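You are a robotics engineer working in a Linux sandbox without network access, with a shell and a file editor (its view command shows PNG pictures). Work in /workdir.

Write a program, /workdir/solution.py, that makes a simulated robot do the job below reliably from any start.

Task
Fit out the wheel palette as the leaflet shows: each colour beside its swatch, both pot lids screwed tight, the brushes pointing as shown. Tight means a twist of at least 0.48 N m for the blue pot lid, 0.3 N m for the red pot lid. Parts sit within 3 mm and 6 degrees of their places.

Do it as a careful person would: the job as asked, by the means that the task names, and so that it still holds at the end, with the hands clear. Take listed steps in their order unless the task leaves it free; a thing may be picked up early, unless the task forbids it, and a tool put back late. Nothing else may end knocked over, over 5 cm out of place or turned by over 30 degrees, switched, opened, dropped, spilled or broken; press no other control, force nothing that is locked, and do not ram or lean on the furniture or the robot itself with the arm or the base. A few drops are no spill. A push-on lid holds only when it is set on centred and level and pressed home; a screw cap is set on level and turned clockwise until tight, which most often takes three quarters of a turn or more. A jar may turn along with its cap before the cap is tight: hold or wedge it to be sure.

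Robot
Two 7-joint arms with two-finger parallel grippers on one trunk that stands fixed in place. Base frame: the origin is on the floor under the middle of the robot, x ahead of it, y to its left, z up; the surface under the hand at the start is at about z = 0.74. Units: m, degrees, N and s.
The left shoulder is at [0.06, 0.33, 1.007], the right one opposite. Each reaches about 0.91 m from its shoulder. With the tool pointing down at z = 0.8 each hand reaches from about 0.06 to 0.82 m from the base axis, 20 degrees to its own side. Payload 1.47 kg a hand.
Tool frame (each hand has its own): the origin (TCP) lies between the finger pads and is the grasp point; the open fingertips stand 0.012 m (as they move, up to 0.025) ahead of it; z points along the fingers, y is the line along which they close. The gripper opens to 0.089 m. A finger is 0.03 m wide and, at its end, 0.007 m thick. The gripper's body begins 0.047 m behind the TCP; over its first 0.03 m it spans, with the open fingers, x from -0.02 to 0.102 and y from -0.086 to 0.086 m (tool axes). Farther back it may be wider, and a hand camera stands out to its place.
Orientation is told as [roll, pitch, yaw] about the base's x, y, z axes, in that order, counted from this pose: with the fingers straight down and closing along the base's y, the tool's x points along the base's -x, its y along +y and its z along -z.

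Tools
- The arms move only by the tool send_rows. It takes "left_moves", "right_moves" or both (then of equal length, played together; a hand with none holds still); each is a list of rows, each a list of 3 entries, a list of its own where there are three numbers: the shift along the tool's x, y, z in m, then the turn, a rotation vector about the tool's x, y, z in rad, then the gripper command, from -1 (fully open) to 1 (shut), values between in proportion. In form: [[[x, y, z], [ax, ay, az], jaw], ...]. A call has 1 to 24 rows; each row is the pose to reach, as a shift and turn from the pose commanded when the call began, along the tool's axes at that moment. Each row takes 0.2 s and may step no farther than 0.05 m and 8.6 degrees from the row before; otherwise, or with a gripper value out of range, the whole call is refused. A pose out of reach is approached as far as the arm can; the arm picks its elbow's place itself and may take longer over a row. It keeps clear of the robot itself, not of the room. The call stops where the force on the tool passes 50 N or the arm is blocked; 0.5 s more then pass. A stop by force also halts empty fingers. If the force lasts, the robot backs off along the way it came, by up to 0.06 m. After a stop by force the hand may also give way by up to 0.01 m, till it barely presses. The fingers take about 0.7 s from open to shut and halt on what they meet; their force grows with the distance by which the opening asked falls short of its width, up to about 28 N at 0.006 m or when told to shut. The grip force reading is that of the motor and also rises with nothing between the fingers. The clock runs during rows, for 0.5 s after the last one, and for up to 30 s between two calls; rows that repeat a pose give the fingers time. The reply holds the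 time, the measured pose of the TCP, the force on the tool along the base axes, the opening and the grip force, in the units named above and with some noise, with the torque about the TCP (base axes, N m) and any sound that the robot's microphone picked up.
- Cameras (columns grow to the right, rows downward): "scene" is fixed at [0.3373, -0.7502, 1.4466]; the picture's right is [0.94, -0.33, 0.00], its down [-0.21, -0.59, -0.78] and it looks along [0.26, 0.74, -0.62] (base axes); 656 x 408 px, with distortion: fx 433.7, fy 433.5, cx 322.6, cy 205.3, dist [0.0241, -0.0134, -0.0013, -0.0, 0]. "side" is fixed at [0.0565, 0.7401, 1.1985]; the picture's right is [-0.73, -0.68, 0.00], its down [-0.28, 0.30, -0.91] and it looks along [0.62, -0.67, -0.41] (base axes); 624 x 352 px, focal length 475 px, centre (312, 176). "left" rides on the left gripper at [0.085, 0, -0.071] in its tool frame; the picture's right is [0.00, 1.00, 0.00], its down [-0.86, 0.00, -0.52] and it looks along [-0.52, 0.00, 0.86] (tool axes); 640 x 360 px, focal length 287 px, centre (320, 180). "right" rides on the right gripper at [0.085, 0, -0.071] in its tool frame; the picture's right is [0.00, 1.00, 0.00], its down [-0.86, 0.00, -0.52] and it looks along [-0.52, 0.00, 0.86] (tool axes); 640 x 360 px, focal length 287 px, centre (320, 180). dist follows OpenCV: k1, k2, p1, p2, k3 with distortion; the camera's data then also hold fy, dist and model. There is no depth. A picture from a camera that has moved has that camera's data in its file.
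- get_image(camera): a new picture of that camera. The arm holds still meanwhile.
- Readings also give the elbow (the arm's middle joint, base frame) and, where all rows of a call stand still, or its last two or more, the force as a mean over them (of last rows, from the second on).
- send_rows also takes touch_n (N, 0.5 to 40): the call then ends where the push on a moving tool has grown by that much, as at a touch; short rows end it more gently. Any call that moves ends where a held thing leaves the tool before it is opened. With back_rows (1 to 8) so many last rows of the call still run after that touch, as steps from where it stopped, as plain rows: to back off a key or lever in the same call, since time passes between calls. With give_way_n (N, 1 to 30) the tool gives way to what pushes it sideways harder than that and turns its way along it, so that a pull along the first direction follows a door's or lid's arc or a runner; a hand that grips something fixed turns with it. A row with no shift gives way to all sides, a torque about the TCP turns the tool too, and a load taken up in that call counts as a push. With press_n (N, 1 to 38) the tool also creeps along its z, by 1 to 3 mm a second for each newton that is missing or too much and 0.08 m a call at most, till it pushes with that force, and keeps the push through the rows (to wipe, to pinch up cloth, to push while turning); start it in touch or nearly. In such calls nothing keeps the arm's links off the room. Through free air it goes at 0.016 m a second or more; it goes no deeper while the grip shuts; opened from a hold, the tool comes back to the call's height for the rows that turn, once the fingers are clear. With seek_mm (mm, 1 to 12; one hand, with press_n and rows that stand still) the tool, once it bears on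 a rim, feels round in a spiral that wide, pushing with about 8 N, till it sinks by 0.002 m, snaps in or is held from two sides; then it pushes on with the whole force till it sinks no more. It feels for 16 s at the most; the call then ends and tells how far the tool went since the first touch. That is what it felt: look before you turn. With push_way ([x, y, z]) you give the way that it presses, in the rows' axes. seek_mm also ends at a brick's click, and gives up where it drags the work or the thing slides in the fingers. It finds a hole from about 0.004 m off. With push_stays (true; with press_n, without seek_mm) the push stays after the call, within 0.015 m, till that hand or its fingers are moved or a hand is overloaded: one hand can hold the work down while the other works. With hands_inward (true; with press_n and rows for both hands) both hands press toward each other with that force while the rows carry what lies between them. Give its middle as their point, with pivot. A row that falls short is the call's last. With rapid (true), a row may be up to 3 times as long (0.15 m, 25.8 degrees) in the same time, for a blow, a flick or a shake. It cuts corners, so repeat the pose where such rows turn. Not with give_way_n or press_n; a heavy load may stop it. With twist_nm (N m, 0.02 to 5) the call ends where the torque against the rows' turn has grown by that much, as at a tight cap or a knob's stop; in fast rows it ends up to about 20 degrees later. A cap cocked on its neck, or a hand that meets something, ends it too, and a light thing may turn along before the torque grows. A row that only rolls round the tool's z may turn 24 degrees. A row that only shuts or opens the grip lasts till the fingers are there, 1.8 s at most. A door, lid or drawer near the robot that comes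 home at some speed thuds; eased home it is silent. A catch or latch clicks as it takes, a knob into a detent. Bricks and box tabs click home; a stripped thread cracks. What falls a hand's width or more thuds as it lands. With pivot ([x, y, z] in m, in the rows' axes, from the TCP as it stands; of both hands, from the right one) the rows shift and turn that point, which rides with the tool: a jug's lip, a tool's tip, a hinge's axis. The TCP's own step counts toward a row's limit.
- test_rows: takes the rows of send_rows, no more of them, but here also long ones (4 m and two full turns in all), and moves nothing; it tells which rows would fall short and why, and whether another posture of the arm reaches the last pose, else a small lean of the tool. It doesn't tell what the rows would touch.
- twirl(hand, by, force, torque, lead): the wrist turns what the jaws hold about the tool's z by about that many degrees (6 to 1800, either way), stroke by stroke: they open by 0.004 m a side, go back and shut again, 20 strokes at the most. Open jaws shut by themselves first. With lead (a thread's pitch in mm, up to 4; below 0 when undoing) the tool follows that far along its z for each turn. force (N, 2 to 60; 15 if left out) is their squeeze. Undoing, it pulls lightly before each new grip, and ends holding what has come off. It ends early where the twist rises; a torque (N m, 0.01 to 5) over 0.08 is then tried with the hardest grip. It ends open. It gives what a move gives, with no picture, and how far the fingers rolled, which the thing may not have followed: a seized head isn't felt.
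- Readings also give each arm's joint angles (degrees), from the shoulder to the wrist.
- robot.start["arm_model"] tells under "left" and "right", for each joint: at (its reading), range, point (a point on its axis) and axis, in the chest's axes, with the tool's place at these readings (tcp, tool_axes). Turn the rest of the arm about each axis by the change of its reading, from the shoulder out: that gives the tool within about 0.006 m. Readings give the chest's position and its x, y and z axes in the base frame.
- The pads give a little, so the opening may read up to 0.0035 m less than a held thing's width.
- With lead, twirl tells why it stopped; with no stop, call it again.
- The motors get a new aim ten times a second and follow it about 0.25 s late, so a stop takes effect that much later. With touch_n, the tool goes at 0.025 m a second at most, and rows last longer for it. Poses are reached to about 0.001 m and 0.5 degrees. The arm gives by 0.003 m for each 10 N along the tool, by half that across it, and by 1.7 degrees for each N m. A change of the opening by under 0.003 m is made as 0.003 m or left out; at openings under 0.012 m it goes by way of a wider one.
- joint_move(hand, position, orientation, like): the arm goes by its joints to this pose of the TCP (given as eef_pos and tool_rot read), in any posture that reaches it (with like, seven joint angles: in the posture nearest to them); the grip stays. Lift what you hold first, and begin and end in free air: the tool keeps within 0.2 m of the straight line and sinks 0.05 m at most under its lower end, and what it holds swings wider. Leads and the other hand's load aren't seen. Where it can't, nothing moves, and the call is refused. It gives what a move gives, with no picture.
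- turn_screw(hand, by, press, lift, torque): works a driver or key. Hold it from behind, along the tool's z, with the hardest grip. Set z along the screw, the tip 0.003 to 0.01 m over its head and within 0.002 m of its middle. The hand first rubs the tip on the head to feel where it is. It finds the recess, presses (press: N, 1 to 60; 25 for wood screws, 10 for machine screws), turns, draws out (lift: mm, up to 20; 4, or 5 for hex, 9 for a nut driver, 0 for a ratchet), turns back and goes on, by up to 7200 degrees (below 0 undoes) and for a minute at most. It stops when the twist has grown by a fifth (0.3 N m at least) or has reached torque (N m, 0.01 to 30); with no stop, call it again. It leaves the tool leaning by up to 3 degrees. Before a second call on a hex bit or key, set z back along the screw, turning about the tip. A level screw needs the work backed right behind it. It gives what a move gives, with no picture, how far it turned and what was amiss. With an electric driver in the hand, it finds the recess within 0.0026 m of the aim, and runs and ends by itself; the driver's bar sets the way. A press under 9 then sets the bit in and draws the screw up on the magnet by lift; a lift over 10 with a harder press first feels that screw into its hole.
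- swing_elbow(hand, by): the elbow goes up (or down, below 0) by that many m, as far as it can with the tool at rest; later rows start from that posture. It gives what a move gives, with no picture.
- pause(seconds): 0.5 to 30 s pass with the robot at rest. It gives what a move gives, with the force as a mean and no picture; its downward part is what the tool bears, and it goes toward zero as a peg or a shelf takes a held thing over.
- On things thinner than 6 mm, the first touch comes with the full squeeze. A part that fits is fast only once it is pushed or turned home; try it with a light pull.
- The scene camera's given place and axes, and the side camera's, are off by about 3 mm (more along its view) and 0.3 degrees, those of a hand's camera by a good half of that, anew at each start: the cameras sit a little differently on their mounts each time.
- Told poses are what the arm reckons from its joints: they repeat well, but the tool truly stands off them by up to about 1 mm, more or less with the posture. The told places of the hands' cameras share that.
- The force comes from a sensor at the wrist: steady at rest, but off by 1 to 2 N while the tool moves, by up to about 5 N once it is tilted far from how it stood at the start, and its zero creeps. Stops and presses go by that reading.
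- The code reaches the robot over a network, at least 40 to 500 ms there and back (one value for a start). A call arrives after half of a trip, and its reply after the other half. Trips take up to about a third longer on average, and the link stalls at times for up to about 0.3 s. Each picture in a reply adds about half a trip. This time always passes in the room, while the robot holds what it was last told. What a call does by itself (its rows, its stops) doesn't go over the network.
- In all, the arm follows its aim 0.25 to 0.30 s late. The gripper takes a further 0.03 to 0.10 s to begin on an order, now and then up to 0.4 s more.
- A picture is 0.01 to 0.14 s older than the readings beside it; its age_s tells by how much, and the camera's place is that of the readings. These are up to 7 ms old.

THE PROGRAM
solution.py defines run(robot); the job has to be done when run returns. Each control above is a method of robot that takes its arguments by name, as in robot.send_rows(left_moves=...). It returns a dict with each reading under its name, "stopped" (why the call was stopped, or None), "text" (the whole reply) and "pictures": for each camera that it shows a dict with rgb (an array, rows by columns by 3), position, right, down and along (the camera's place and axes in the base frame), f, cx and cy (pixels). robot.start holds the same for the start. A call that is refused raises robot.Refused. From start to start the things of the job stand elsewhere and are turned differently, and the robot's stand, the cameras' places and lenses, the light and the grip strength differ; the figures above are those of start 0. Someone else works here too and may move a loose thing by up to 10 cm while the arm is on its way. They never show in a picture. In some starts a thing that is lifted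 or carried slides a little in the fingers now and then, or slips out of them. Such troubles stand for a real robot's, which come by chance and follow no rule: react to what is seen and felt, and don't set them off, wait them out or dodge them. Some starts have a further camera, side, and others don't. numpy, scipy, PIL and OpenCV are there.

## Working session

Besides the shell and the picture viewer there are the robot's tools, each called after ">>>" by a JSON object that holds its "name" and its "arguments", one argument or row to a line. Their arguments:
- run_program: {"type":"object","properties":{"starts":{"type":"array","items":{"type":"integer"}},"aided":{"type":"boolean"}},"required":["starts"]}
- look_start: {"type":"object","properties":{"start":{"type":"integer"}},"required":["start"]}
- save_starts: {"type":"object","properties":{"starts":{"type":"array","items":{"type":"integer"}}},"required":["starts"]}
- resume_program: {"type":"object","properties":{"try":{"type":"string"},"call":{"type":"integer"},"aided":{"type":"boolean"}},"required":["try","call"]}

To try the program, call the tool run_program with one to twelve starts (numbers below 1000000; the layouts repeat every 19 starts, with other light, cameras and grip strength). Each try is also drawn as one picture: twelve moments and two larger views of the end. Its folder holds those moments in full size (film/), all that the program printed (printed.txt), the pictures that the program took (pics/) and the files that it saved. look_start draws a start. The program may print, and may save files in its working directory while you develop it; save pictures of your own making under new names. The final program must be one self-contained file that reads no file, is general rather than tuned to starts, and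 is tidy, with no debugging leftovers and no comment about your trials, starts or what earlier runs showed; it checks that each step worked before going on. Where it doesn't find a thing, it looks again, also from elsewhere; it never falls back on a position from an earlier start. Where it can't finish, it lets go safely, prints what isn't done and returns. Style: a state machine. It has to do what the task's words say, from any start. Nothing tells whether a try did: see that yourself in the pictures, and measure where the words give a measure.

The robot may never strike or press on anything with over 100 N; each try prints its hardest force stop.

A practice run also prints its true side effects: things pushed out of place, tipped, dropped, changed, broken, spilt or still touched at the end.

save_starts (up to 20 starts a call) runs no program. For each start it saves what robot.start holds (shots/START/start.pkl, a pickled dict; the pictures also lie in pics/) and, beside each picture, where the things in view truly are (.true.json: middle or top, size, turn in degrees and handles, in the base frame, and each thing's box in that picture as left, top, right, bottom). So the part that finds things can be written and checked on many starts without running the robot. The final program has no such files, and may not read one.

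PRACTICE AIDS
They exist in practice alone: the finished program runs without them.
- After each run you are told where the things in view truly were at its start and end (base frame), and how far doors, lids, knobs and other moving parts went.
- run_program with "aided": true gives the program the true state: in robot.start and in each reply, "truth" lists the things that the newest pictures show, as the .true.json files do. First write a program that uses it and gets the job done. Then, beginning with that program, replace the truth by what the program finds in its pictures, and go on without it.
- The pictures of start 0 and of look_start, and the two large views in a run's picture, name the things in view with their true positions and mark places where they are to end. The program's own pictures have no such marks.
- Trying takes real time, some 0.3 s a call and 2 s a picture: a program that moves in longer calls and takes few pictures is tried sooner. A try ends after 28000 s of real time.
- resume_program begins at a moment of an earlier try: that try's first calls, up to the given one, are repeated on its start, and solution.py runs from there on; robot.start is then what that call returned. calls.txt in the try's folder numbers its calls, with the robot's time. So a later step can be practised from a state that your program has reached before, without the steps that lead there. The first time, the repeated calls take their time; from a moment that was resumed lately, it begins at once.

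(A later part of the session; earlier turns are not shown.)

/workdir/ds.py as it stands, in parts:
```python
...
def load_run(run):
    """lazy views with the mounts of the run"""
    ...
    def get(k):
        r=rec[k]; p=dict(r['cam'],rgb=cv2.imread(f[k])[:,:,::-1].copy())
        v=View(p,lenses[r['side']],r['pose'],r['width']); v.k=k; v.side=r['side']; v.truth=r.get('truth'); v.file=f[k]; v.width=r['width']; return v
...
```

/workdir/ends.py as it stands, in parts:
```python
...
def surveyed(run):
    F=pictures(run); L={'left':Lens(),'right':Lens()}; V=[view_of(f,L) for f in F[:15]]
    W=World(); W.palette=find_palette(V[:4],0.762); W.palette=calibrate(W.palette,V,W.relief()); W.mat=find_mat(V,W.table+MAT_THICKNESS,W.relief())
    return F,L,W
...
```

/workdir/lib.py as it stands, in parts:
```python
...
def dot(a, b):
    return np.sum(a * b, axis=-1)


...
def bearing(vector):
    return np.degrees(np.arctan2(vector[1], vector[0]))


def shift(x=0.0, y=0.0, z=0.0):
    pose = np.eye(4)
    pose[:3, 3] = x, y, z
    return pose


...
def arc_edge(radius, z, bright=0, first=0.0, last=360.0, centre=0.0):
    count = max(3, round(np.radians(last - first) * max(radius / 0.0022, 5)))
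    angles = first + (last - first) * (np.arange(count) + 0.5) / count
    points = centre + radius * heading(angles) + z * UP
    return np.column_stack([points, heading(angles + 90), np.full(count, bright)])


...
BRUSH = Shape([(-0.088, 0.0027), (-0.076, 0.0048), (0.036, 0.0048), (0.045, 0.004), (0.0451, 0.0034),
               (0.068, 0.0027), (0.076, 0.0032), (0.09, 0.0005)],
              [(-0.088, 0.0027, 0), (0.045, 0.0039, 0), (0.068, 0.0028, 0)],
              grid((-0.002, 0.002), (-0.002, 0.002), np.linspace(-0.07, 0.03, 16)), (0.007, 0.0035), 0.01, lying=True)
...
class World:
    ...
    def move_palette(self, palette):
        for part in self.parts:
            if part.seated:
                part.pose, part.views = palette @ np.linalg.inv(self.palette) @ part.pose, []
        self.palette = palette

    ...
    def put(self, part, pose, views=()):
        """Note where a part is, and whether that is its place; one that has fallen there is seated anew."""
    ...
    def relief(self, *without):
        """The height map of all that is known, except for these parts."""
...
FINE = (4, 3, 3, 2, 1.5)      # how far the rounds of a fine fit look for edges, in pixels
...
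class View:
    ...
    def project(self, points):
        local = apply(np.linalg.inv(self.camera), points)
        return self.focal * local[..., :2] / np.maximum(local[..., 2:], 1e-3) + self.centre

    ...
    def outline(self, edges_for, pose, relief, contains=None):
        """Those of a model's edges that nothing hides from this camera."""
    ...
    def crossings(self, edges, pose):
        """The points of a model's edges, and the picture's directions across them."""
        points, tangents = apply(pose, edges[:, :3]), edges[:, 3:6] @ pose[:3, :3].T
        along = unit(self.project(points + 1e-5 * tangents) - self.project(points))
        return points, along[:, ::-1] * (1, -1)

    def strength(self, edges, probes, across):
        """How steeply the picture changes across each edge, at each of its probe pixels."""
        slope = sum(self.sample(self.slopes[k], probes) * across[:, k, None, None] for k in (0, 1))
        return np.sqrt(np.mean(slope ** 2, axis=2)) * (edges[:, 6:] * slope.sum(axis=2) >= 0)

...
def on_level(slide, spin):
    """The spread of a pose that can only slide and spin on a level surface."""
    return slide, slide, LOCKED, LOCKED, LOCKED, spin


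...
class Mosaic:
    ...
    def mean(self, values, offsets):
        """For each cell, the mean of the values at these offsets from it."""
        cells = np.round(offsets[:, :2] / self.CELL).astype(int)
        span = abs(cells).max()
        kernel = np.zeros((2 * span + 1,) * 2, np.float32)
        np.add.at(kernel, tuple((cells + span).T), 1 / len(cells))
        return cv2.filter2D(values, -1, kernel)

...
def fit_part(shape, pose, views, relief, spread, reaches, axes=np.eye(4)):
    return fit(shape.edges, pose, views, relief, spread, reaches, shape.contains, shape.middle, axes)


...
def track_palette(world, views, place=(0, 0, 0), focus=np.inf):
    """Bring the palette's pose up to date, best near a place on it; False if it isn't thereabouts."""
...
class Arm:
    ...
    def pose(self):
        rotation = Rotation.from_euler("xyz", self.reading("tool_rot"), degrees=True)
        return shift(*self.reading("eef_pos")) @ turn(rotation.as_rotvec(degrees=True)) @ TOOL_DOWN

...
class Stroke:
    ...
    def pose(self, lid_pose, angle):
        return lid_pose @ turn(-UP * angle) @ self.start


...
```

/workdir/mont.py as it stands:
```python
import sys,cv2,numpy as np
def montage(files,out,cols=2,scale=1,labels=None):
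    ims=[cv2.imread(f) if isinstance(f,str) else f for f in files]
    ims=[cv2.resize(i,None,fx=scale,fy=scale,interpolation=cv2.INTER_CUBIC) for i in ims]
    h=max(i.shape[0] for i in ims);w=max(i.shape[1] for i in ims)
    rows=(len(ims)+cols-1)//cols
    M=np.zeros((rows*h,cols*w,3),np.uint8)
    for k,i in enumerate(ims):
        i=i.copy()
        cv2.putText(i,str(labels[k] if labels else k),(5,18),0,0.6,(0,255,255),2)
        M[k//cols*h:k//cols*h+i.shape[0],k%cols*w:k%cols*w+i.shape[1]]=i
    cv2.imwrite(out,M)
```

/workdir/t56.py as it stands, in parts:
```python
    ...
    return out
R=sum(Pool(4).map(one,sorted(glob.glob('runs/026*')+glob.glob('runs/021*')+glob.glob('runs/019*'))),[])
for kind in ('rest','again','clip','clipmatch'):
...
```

View /workdir/v/m.png

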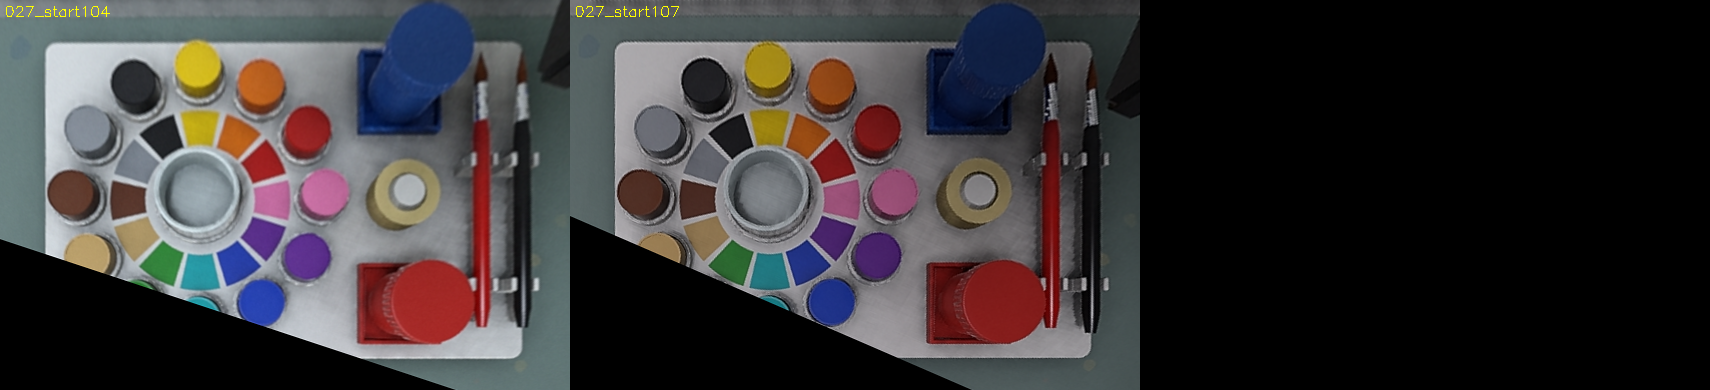

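```bash
cd /workdir && export OMP_NUM_THREADS=1 OPENBLAS_NUM_THREADS=1 && grep -E "calibrated|found .*brush" runs/027_start107/trace.txt; awk '/APPROACH (red|black) brush/{f=1} f' runs/027_start107/trace.txt | grep -vE "seed|flat" | cut -c1-150 | grep -vE "sight .*(cake|cup|lid|roll)" | head -90; cat > t57.py <<'E'
from ends import *
run='runs/027_start107'; get,ctx,L=load_run(run)
fs=[get(k).file for k in (77,78,79,80,81,82,83,84,85)]
from mont import montage
montage(fs,'v/m.png',3,1,[77,78,79,80,81,82,83,84,85])
E
python t57.py
```

```text
calibrated [ 0.672  -0.1489  0.762 ] -89.94
   found red brush (array([ 0.5544, -0.4427,  0.771 ]), 0, 0.69, 0)
   found black brush (array([ 0.5983, -0.4424,  0.7709]), 0, 0.71, 0)
   found red brush None
APPROACH red brush
    914.2 r n8 [0.5542, -0.4559, 0.8278] [0.2, 0.2, -89.6] miss [-0.2 -0.1 -0.3] 0.5 F[0.1, 1.2, 1.2] M[-0.19, -0.01, 0.0] w0.0203 0.0 st0.439 j6 43.8
  picture 77 right
   sight red brush 0.72 [0.6 0.1] 0.8
   plan right 1 0.3 [0, 0]
GRASP red brush
    916.0 r n3 [0.5555, -0.456, 0.8279] [0.2, 0.2, -90.1] miss [ 0.8 -0.4 -0.2] 0.2 F[0.1, 1.3, 1.1] M[-0.2, 0.0, 0.01] w0.0203 0.0 st0.440 j6 43.9/44
    918.3 r n2 [0.5543, -0.4555, 0.789] [0.1, 0.2, -90.1] miss [-0.4  0.1 -0.2] 0.1 F[0.1, 0.7, 1.0] M[-0.11, 0.01, 0.0] w0.0203 0.0 st0.435 j6 38.6/3
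    919.3 r n1 [0.5548, -0.4564, 0.7892] [0.2, 0.2, -90.1] miss [ 0.1 -0.8  0. ] 0.2 F[-0.4, 1.0, 1.5] M[-0.11, -0.04, 0.0] w0.0095 28.0 st0.435 j6 38
CARRY red brush
    920.3 r n1 [0.5544, -0.4557, 0.8284] [0.0, 0.2, -90.1] miss [-0.3 -0.1  0.5] 0.1 F[-0.1, 1.2, 1.1] M[-0.19, -0.02, 0.01] w0.0095 28.0 st0.440 j6 4
    923.8 r n14 [0.6613, -0.2746, 0.8275] [0.1, -0.1, -179.9] miss [ 0.5 -0.1 -0.4] 0.2 F[-0.2, 1.7, 0.7] M[-0.26, -0.04, 0.01] w0.0095 27.8 st0.533 j
ALIGN red brush
  picture 78 right
   held 0.64 [ 0.9  0.1 -0. ]
   palette 0.76 [0.  0.4] 0.11
SEAT red brush
    925.3 r n3 [0.6612, -0.2747, 0.8274] [0.1, -0.1, -179.9] miss [ 0.3 -0.7 -0.5] 0.1 F[-0.2, 1.3, 0.9] M[-0.2, -0.03, 0.01] w0.0095 28.7 st0.533 j6 
    927.2 r n3 [0.6607, -0.274, 0.8072] [0.1, -0.1, -179.9] miss [-0.2  0.   0.3] 0.1 F[-0.2, 0.9, 1.2] M[-0.14, -0.03, -0.01] w0.0095 28.2 st0.530 j6
    930.9 r n20 [0.6611, -0.2741, 0.7975] [0.1, -0.1, -179.9] miss [ 0.3 -0.1  6.3] 0.1 F[-0.1, 1.2, 2.0] M[-0.18, -0.01, 0.01] w0.0095 28.3 st0.530 j
   gap 0.6 [0.1 0.2 0. ]
RELEASE red brush
    931.9 r n1 [0.661, -0.2742, 0.7974] [0.1, -0.1, -179.9] miss [ 0.2 -0.2 -0.1] 0.1 F[-0.1, 1.1, 1.1] M[-0.17, -0.03, 0.0] w0.0144 0.1 st0.529 j6 51
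CHECK red brush
    933.2 r n3 [0.6608, -0.2742, 0.8277] [0.1, -0.1, -179.9] miss [-0.  -0.2 -0.3] 0.1 F[-0.4, 1.1, 1.2] M[-0.17, -0.07, 0.0] w0.0144 0.0 st0.532 j6 5
    934.6 r n1 [0.6608, -0.2742, 0.8277] [0.1, -0.1, -179.9] miss [-0.  -0.1 -0.2] 0.1 F[0.0, 0.9, 1.3] M[-0.15, -0.01, 0.0] w0.0884 0.0 st0.532 j6 54
  picture 79 right
   palette 0.75 [0.  0.1] -0.01
   sight red brush 0.7 [-0.3  0.1] 1.2
CHOOSE red brush
PLAN black brush
APPROACH black brush
    938.4 r n14 [0.5977, -0.455, 0.8276] [0.1, -0.1, -89.9] miss [-0.6  0.4 -0.5] 0.1 F[0.2, 1.1, 0.9] M[-0.16, 0.02, 0.01] w0.02 0.1 st0.480 j6 47.4/
  picture 80 right
   sight black brush 0.69 [ 0.2 -0.3] 0.2
   plan right 1 0.3 [0, 0]
GRASP black brush
    940.2 r n3 [0.5987, -0.4532, 0.8276] [0.1, -0.1, -90.5] miss [ 0.2 -0.3 -0.5] 0.4 F[0.2, 1.1, 1.4] M[-0.16, 0.02, 0.0] w0.02 0.0 st0.481 j6 47.5/4
    942.4 r n2 [0.5981, -0.4529, 0.7893] [0.1, -0.1, -90.4] miss [-0.4  0.   0. ] 0.3 F[-0.2, 1.1, 1.2] M[-0.16, -0.04, 0.0] w0.02 0.1 st0.476 j6 42.5
    943.4 r n1 [0.5981, -0.4529, 0.7893] [0.1, -0.1, -89.9] miss [-0.4  0.   0. ] 0.3 F[-0.3, 1.0, 0.8] M[-0.15, -0.05, 0.0] w0.0095 27.6 st0.476 j6 4
CARRY black brush
    944.5 r n1 [0.5984, -0.453, 0.8283] [0.1, -0.1, -89.9] miss [-0.1 -0.1  0.3] 0.3 F[0.2, 0.9, 1.0] M[-0.14, 0.01, 0.01] w0.0095 28.0 st0.481 j6 47.
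    947.9 r n14 [0.6607, -0.2995, 0.828] [0.0, -0.1, -179.7] miss [-0.1  0.5  0.1] 0.3 F[0.0, 1.2, 1.2] M[-0.19, -0.02, 0.0] w0.0095 28.1 st0.530 j6 5
ALIGN black brush
  picture 81 right
   held 0.6 [ 0.2  0.2 -0. ]
   palette 0.62 [ 0.1 -0.3] 0.0
SEAT black brush
    949.4 r n3 [0.6612, -0.3003, 0.8281] [0.0, -0.1, 179.9] miss [ 0.  -0.2  0.2] 0.2 F[0.1, 1.4, 0.7] M[-0.22, 0.0, 0.0] w0.0095 27.7 st0.531 j6 54.7
    951.3 r n3 [0.6613, -0.3001, 0.8065] [0.0, -0.1, 179.9] miss [ 0.1  0.  -0.4] 0.2 F[-0.3, 1.1, 1.3] M[-0.18, -0.06, 0.01] w0.0095 27.7 st0.529 j6 
    955.2 r n20 [0.6611, -0.3002, 0.7972] [0.0, -0.1, 179.9] miss [-0.1 -0.1  6. ] 0.2 F[0.3, 0.8, 2.0] M[-0.14, 0.05, 0.01] w0.0095 28.1 st0.528 j6 5
   gap 0.3 [ 0.1 -0.1 -0.2]
RELEASE black brush
    956.2 r n1 [0.661, -0.3002, 0.7971] [0.0, -0.1, 179.9] miss [-0.2 -0.1 -0.1] 0.1 F[0.2, 0.9, 1.3] M[-0.15, 0.02, 0.01] w0.0144 0.1 st0.527 j6 51.1
CHECK black brush
    957.5 r n3 [0.6613, -0.3004, 0.8283] [0.0, -0.1, 179.9] miss [ 0.1 -0.3  0.3] 0.1 F[0.1, 1.0, 1.2] M[-0.16, -0.01, 0.0] w0.0148 0.1 st0.531 j6 54.
    959.0 r n1 [0.6612, -0.3003, 0.828] [0.0, -0.1, 179.9] miss [-0.  -0.1 -0.1] 0.1 F[0.1, 1.0, 1.4] M[-0.16, -0.01, 0.0] w0.0884 0.1 st0.531 j6 54.7
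  picture 82 right
   palette 0.55 [0.1 0.4] 0.0
   palette 0.4 [-0.1 -2.8] -0.23
   sight black brush 0.53 [-0.4  0.2] 0.8
CHOOSE black brush
INSPECT black brush
    963.9 r n20 [0.6732, -0.1556, 0.9344] [0.3, -0.3, -30.9] miss [-1.2  0.6 -0.3] 0.5 F[-0.1, 1.1, 1.3] M[-0.17, -0.04, 0.01] w0.0884 0.0 st0.586 j6 
    965.2 r n3 [0.6744, -0.149, 0.9401] [0.1, -0.1, -23.5] miss [-0.7 -0.1  0.1] 0.2 F[-0.2, 1.2, 0.9] M[-0.18, -0.04, 0.01] w0.0884 0.0 st0.592 j6 72
  picture 83 right
    968.8 r n14 [0.6712, -0.1503, 0.9401] [0.0, 0.0, -113.4] miss [-0.7 -0.1  0.1] 0.2 F[0.0, 0.8, 0.9] M[-0.14, 0.0, 0.01] w0.0884 0.1 st0.589 j6 72.
  picture 84 right
    972.5 r n14 [0.6704, -0.1467, 0.9406] [-0.1, 0.0, 156.8] miss [-0.3  0.3  0.6] 0.2 F[0.1, 0.8, 1.3] M[-0.12, 0.01, 0.01] w0.0884 0.1 st0.589 j6 73
  picture 85 right
   palette 0.85 [-0.9 -0.6] -0.09
   sight black brush 0.73 [-2.9  0.4] 0.6
   found red brush None
FINISH black brush
    979.0 r n17 [0.2988, -0.5998, 0.9993] [0.3, -0.1, -93.4] miss [-1.2  0.2 -0.7] 0.3 F[-0.4, 1.4, 1.5] M[-0.21, -0.06, 0.0] w0.0884 0.1 st0.370 j6 7
    980.8 r n1 [0.2988, -0.5996, 0.9984] [0.3, -0.2, -93.3] miss [-0.7  0.3 -1.3] 0.3 F[-0.2, 0.7, 1.0] M[-0.11, -0.05, 0.01] w0.0884 0.1 st0.369 j6 6
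    982.0 r n3 [0.3, -0.5999, 1.0009] [0.0, 0.1, -93.3] miss [0.  0.1 0.9] 0.1 F[0.0, 0.8, 1.2] M[-0.12, -0.02, 0.0] w0.0884 0.1 st0.374 j6 69.4/69 j7
```

View /workdir/v/m.png

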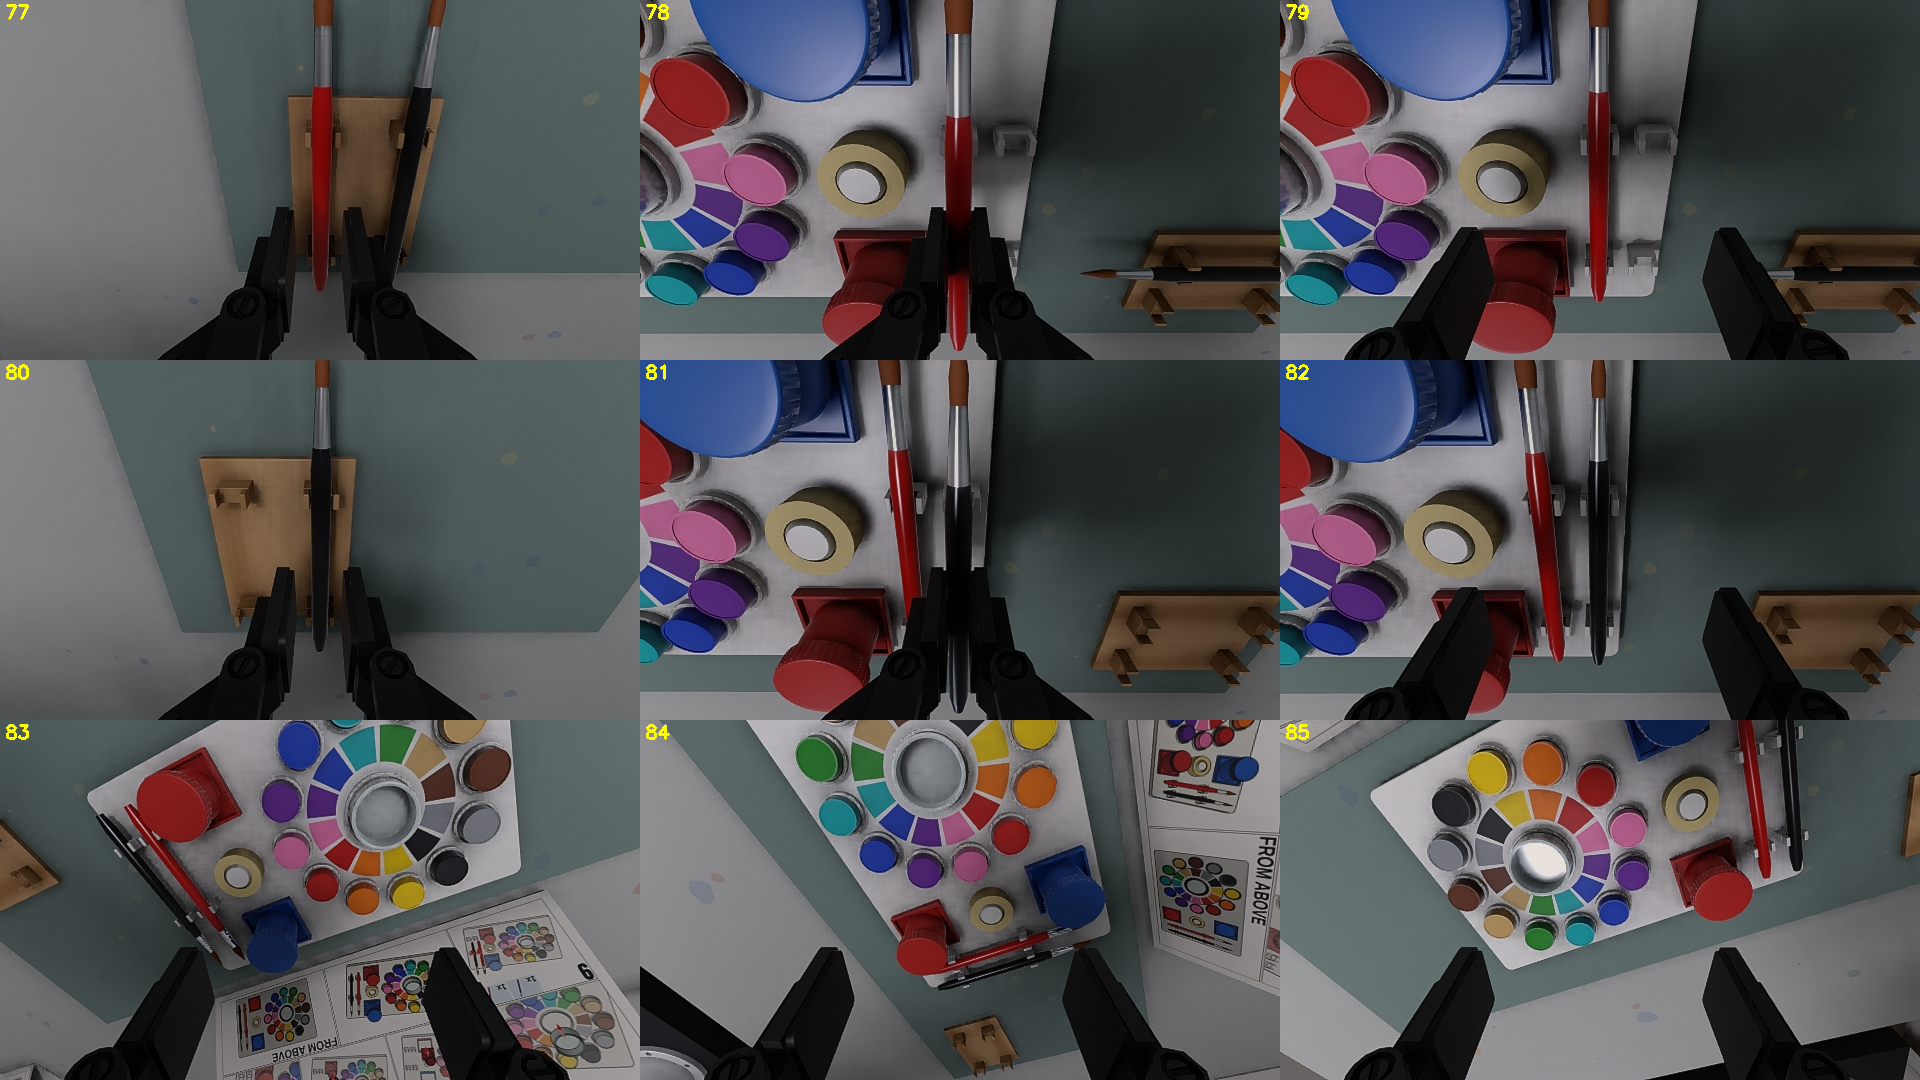

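```bash
cd /workdir && export OMP_NUM_THREADS=1 OPENBLAS_NUM_THREADS=1 && cat > t58.py <<'E'
from ends import *
D=np.arange(-0.007,0.00701,0.0002)
def prof(pose,views,relief,rim):
    tot=np.zeros(len(D)); n=0
    for view in views:
        e=view.outline(lambda eye: arc_edge(rim[1],rim[0],0,bearing(eye)-60,bearing(eye)+60),pose,relief)
        if len(e)>4:
            pts,across=view.crossings(e,pose)
            tot+=view.strength(e,view.project(pts[:,None]+D[:,None]*pose[:3,2]),across).mean(axis=0); n+=1
    return tot/max(n,1)
def one(run):
    get,ctx,L=load_run(run); F,L2,W=surveyed(run); out=[]
    S=[get(k) for k,c in ctx.items() if c.startswith('INSPECT')][-3:]
    for _ in range(2):
        for p in W.parts: p.turned=540*bool(p.torque); W.put(p,W.goal(p))
        track_palette(W,S)
    P=W.palette
    for p in W.parts:
        if not p.shape.lying: continue
        W.move_palette(P); goal=W.goal(p)
        f,q=fit_part(BRUSH,goal,S,W.relief(p),(0.005,0.005,0.003,3,3,3),(6,5)+FINE); line=f"{run[5:]} {p.name[:3]} fit {(f-goal)[:3,3]@goal[:3,2]*1e3:5.1f}"
        def show(views):
            goal=W.goal(p); f,q=fit_part(BRUSH,goal,views,W.relief(p),on_level(.002,3),FINE); f=shift(*-goal[:3,2]*dot((f-goal)[:3,3],goal[:3,2]))@f
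            s=''
            for rim in BRUSH.rims:
                t=prof(f,views,W.relief(p),rim); s+=f" {D[t.argmax()]*1e3:5.1f}({t.max():.2f})"
            return s
        line+=' | insp'+show(S)
        ks=[k for k,c in ctx.items() if c=='CHECK '+p.name]
        if ks:
            v=get(ks[-1]); track_palette(W,[v],p.place[:3,3]*(1,1,0),0.06); line+=' | check'+show([v])
        out.append(line)
    return out
for l in sum(Pool(4).map(one,sorted(glob.glob('runs/027*')+glob.glob('runs/021*'))),[]): print(l)
E
python t58.py
```

```text
021_start59 red fit   0.6 | insp   0.8(0.15)   0.4(0.10)   1.2(0.09) | check  -0.0(0.09)   0.4(0.10)   0.6(0.06)
021_start59 bla fit   0.4 | insp   0.6(0.14)   0.2(0.15)   0.6(0.13) | check  -0.2(0.09)   0.4(0.12)   0.6(0.07)
021_start60 red fit  -0.6 | insp  -0.4(0.18)  -0.6(0.12)  -0.0(0.10) | check  -0.4(0.08)  -0.4(0.10)  -0.4(0.06)
021_start60 bla fit  -0.3 | insp  -0.2(0.14)  -0.4(0.14)  -0.0(0.14) | check  -0.0(0.07)  -0.2(0.13)  -0.2(0.06)
021_start61 red fit   0.2 | insp   0.2(0.17)   0.2(0.11)   0.6(0.11) | check  -0.0(0.08)   0.2(0.11)   0.4(0.06)
021_start61 bla fit   0.3 | insp   0.4(0.16)   0.2(0.11)   0.4(0.13) | check   0.4(0.07)   0.4(0.12)   0.4(0.06)
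021_start62 red fit   0.2 | insp   0.2(0.17)   0.2(0.12)   0.4(0.11) | check  -0.4(0.08)   0.2(0.10)   0.4(0.06)
021_start62 bla fit  -0.5 | insp  -0.4(0.14)  -0.6(0.14)  -0.2(0.14) | check  -0.4(0.08)  -0.2(0.11)  -0.2(0.06)
021_start63 red fit  -0.1 | insp  -0.0(0.16)  -0.2(0.11)   0.2(0.12) | check  -0.0(0.08)  -0.0(0.10)   0.2(0.06)
021_start63 bla fit  -0.4 | insp  -0.2(0.14)  -0.6(0.14)  -0.6(0.13) | check  -0.2(0.07)  -0.4(0.11)  -0.2(0.06)
021_start64 red fit   0.4 | insp   0.6(0.16)   0.4(0.13)   0.4(0.11) | check   0.6(0.08)   0.4(0.10)   0.6(0.07)
021_start64 bla fit  -0.5 | insp  -0.2(0.12)  -0.6(0.12)  -0.4(0.11) | check  -0.2(0.07)  -0.4(0.13)  -0.4(0.07)
021_start65 red fit   0.7 | insp   0.8(0.19)   0.6(0.09)   0.8(0.04) | check   0.4(0.12)   0.6(0.11)   0.6(0.06)
021_start65 bla fit  -0.6 | insp  -0.4(0.16)  -0.6(0.12)  -4.4(0.04) | check  -0.8(0.16)  -0.6(0.12)  -7.0(0.00)
021_start66 red fit   0.2 | insp   0.2(0.14)  -0.0(0.11)   0.6(0.09) | check  -0.4(0.07)   0.4(0.09)   0.4(0.05)
021_start66 bla fit  -0.3 | insp  -0.2(0.12)  -0.2(0.11)  -0.0(0.11) | check  -0.8(0.06)  -0.2(0.11)  -0.0(0.06)
021_start67 red fit   0.0 | insp   0.2(0.17)  -0.0(0.13)  -0.0(0.11) | check  -0.2(0.09)  -0.0(0.11)  -0.0(0.06)
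021_start67 bla fit  -0.2 | insp  -0.0(0.12)  -0.4(0.14)  -0.2(0.11) | check  -0.6(0.07)  -0.2(0.13)  -0.0(0.08)
021_start68 red fit   0.5 | insp   0.4(0.13)  -0.0(0.10)   0.4(0.11) | check  -0.6(0.09)  -0.0(0.11)   0.2(0.06)
021_start68 bla fit   0.6 | insp   0.6(0.16)  -0.0(0.12)   0.2(0.13) | check  -0.0(0.09)   0.2(0.12)   0.2(0.06)
021_start69 red fit   0.0 | insp  -0.0(0.16)  -0.2(0.09)   0.4(0.11) | check  -0.6(0.09)  -0.0(0.10)   0.2(0.06)
021_start69 bla fit   0.3 | insp   0.4(0.13)   0.2(0.12)   0.2(0.14) | check  -0.2(0.08)   0.6(0.12)   0.6(0.06)
021_start70 red fit  -0.3 | insp  -0.0(0.14)  -0.4(0.11)  -0.0(0.12) | check  -0.8(0.07)  -0.2(0.09)  -0.0(0.06)
021_start70 bla fit   0.4 | insp   0.4(0.11)   0.2(0.11)   0.2(0.13) | check  -0.0(0.07)   0.4(0.12)   0.6(0.07)
027_start104 red fit   0.3 | insp   0.2(0.14)   0.2(0.11)   1.0(0.11) | check  -0.6(0.08)   0.4(0.09)   0.6(0.06)
027_start104 bla fit   0.2 | insp  -0.0(0.12)   0.2(0.11)   0.4(0.13) | check  -0.2(0.07)   0.2(0.10)   0.2(0.06)
027_start107 red fit  -0.1 | insp  -0.2(0.16)  -0.2(0.11)   0.2(0.10) | check  -1.4(0.11)  -0.0(0.10)  -0.0(0.05)
027_start107 bla fit  -3.3 | insp  -3.4(0.14)  -3.4(0.13)  -3.2(0.14) | check  -5.0(0.12)  -3.2(0.11)  -3.0(0.05)
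```

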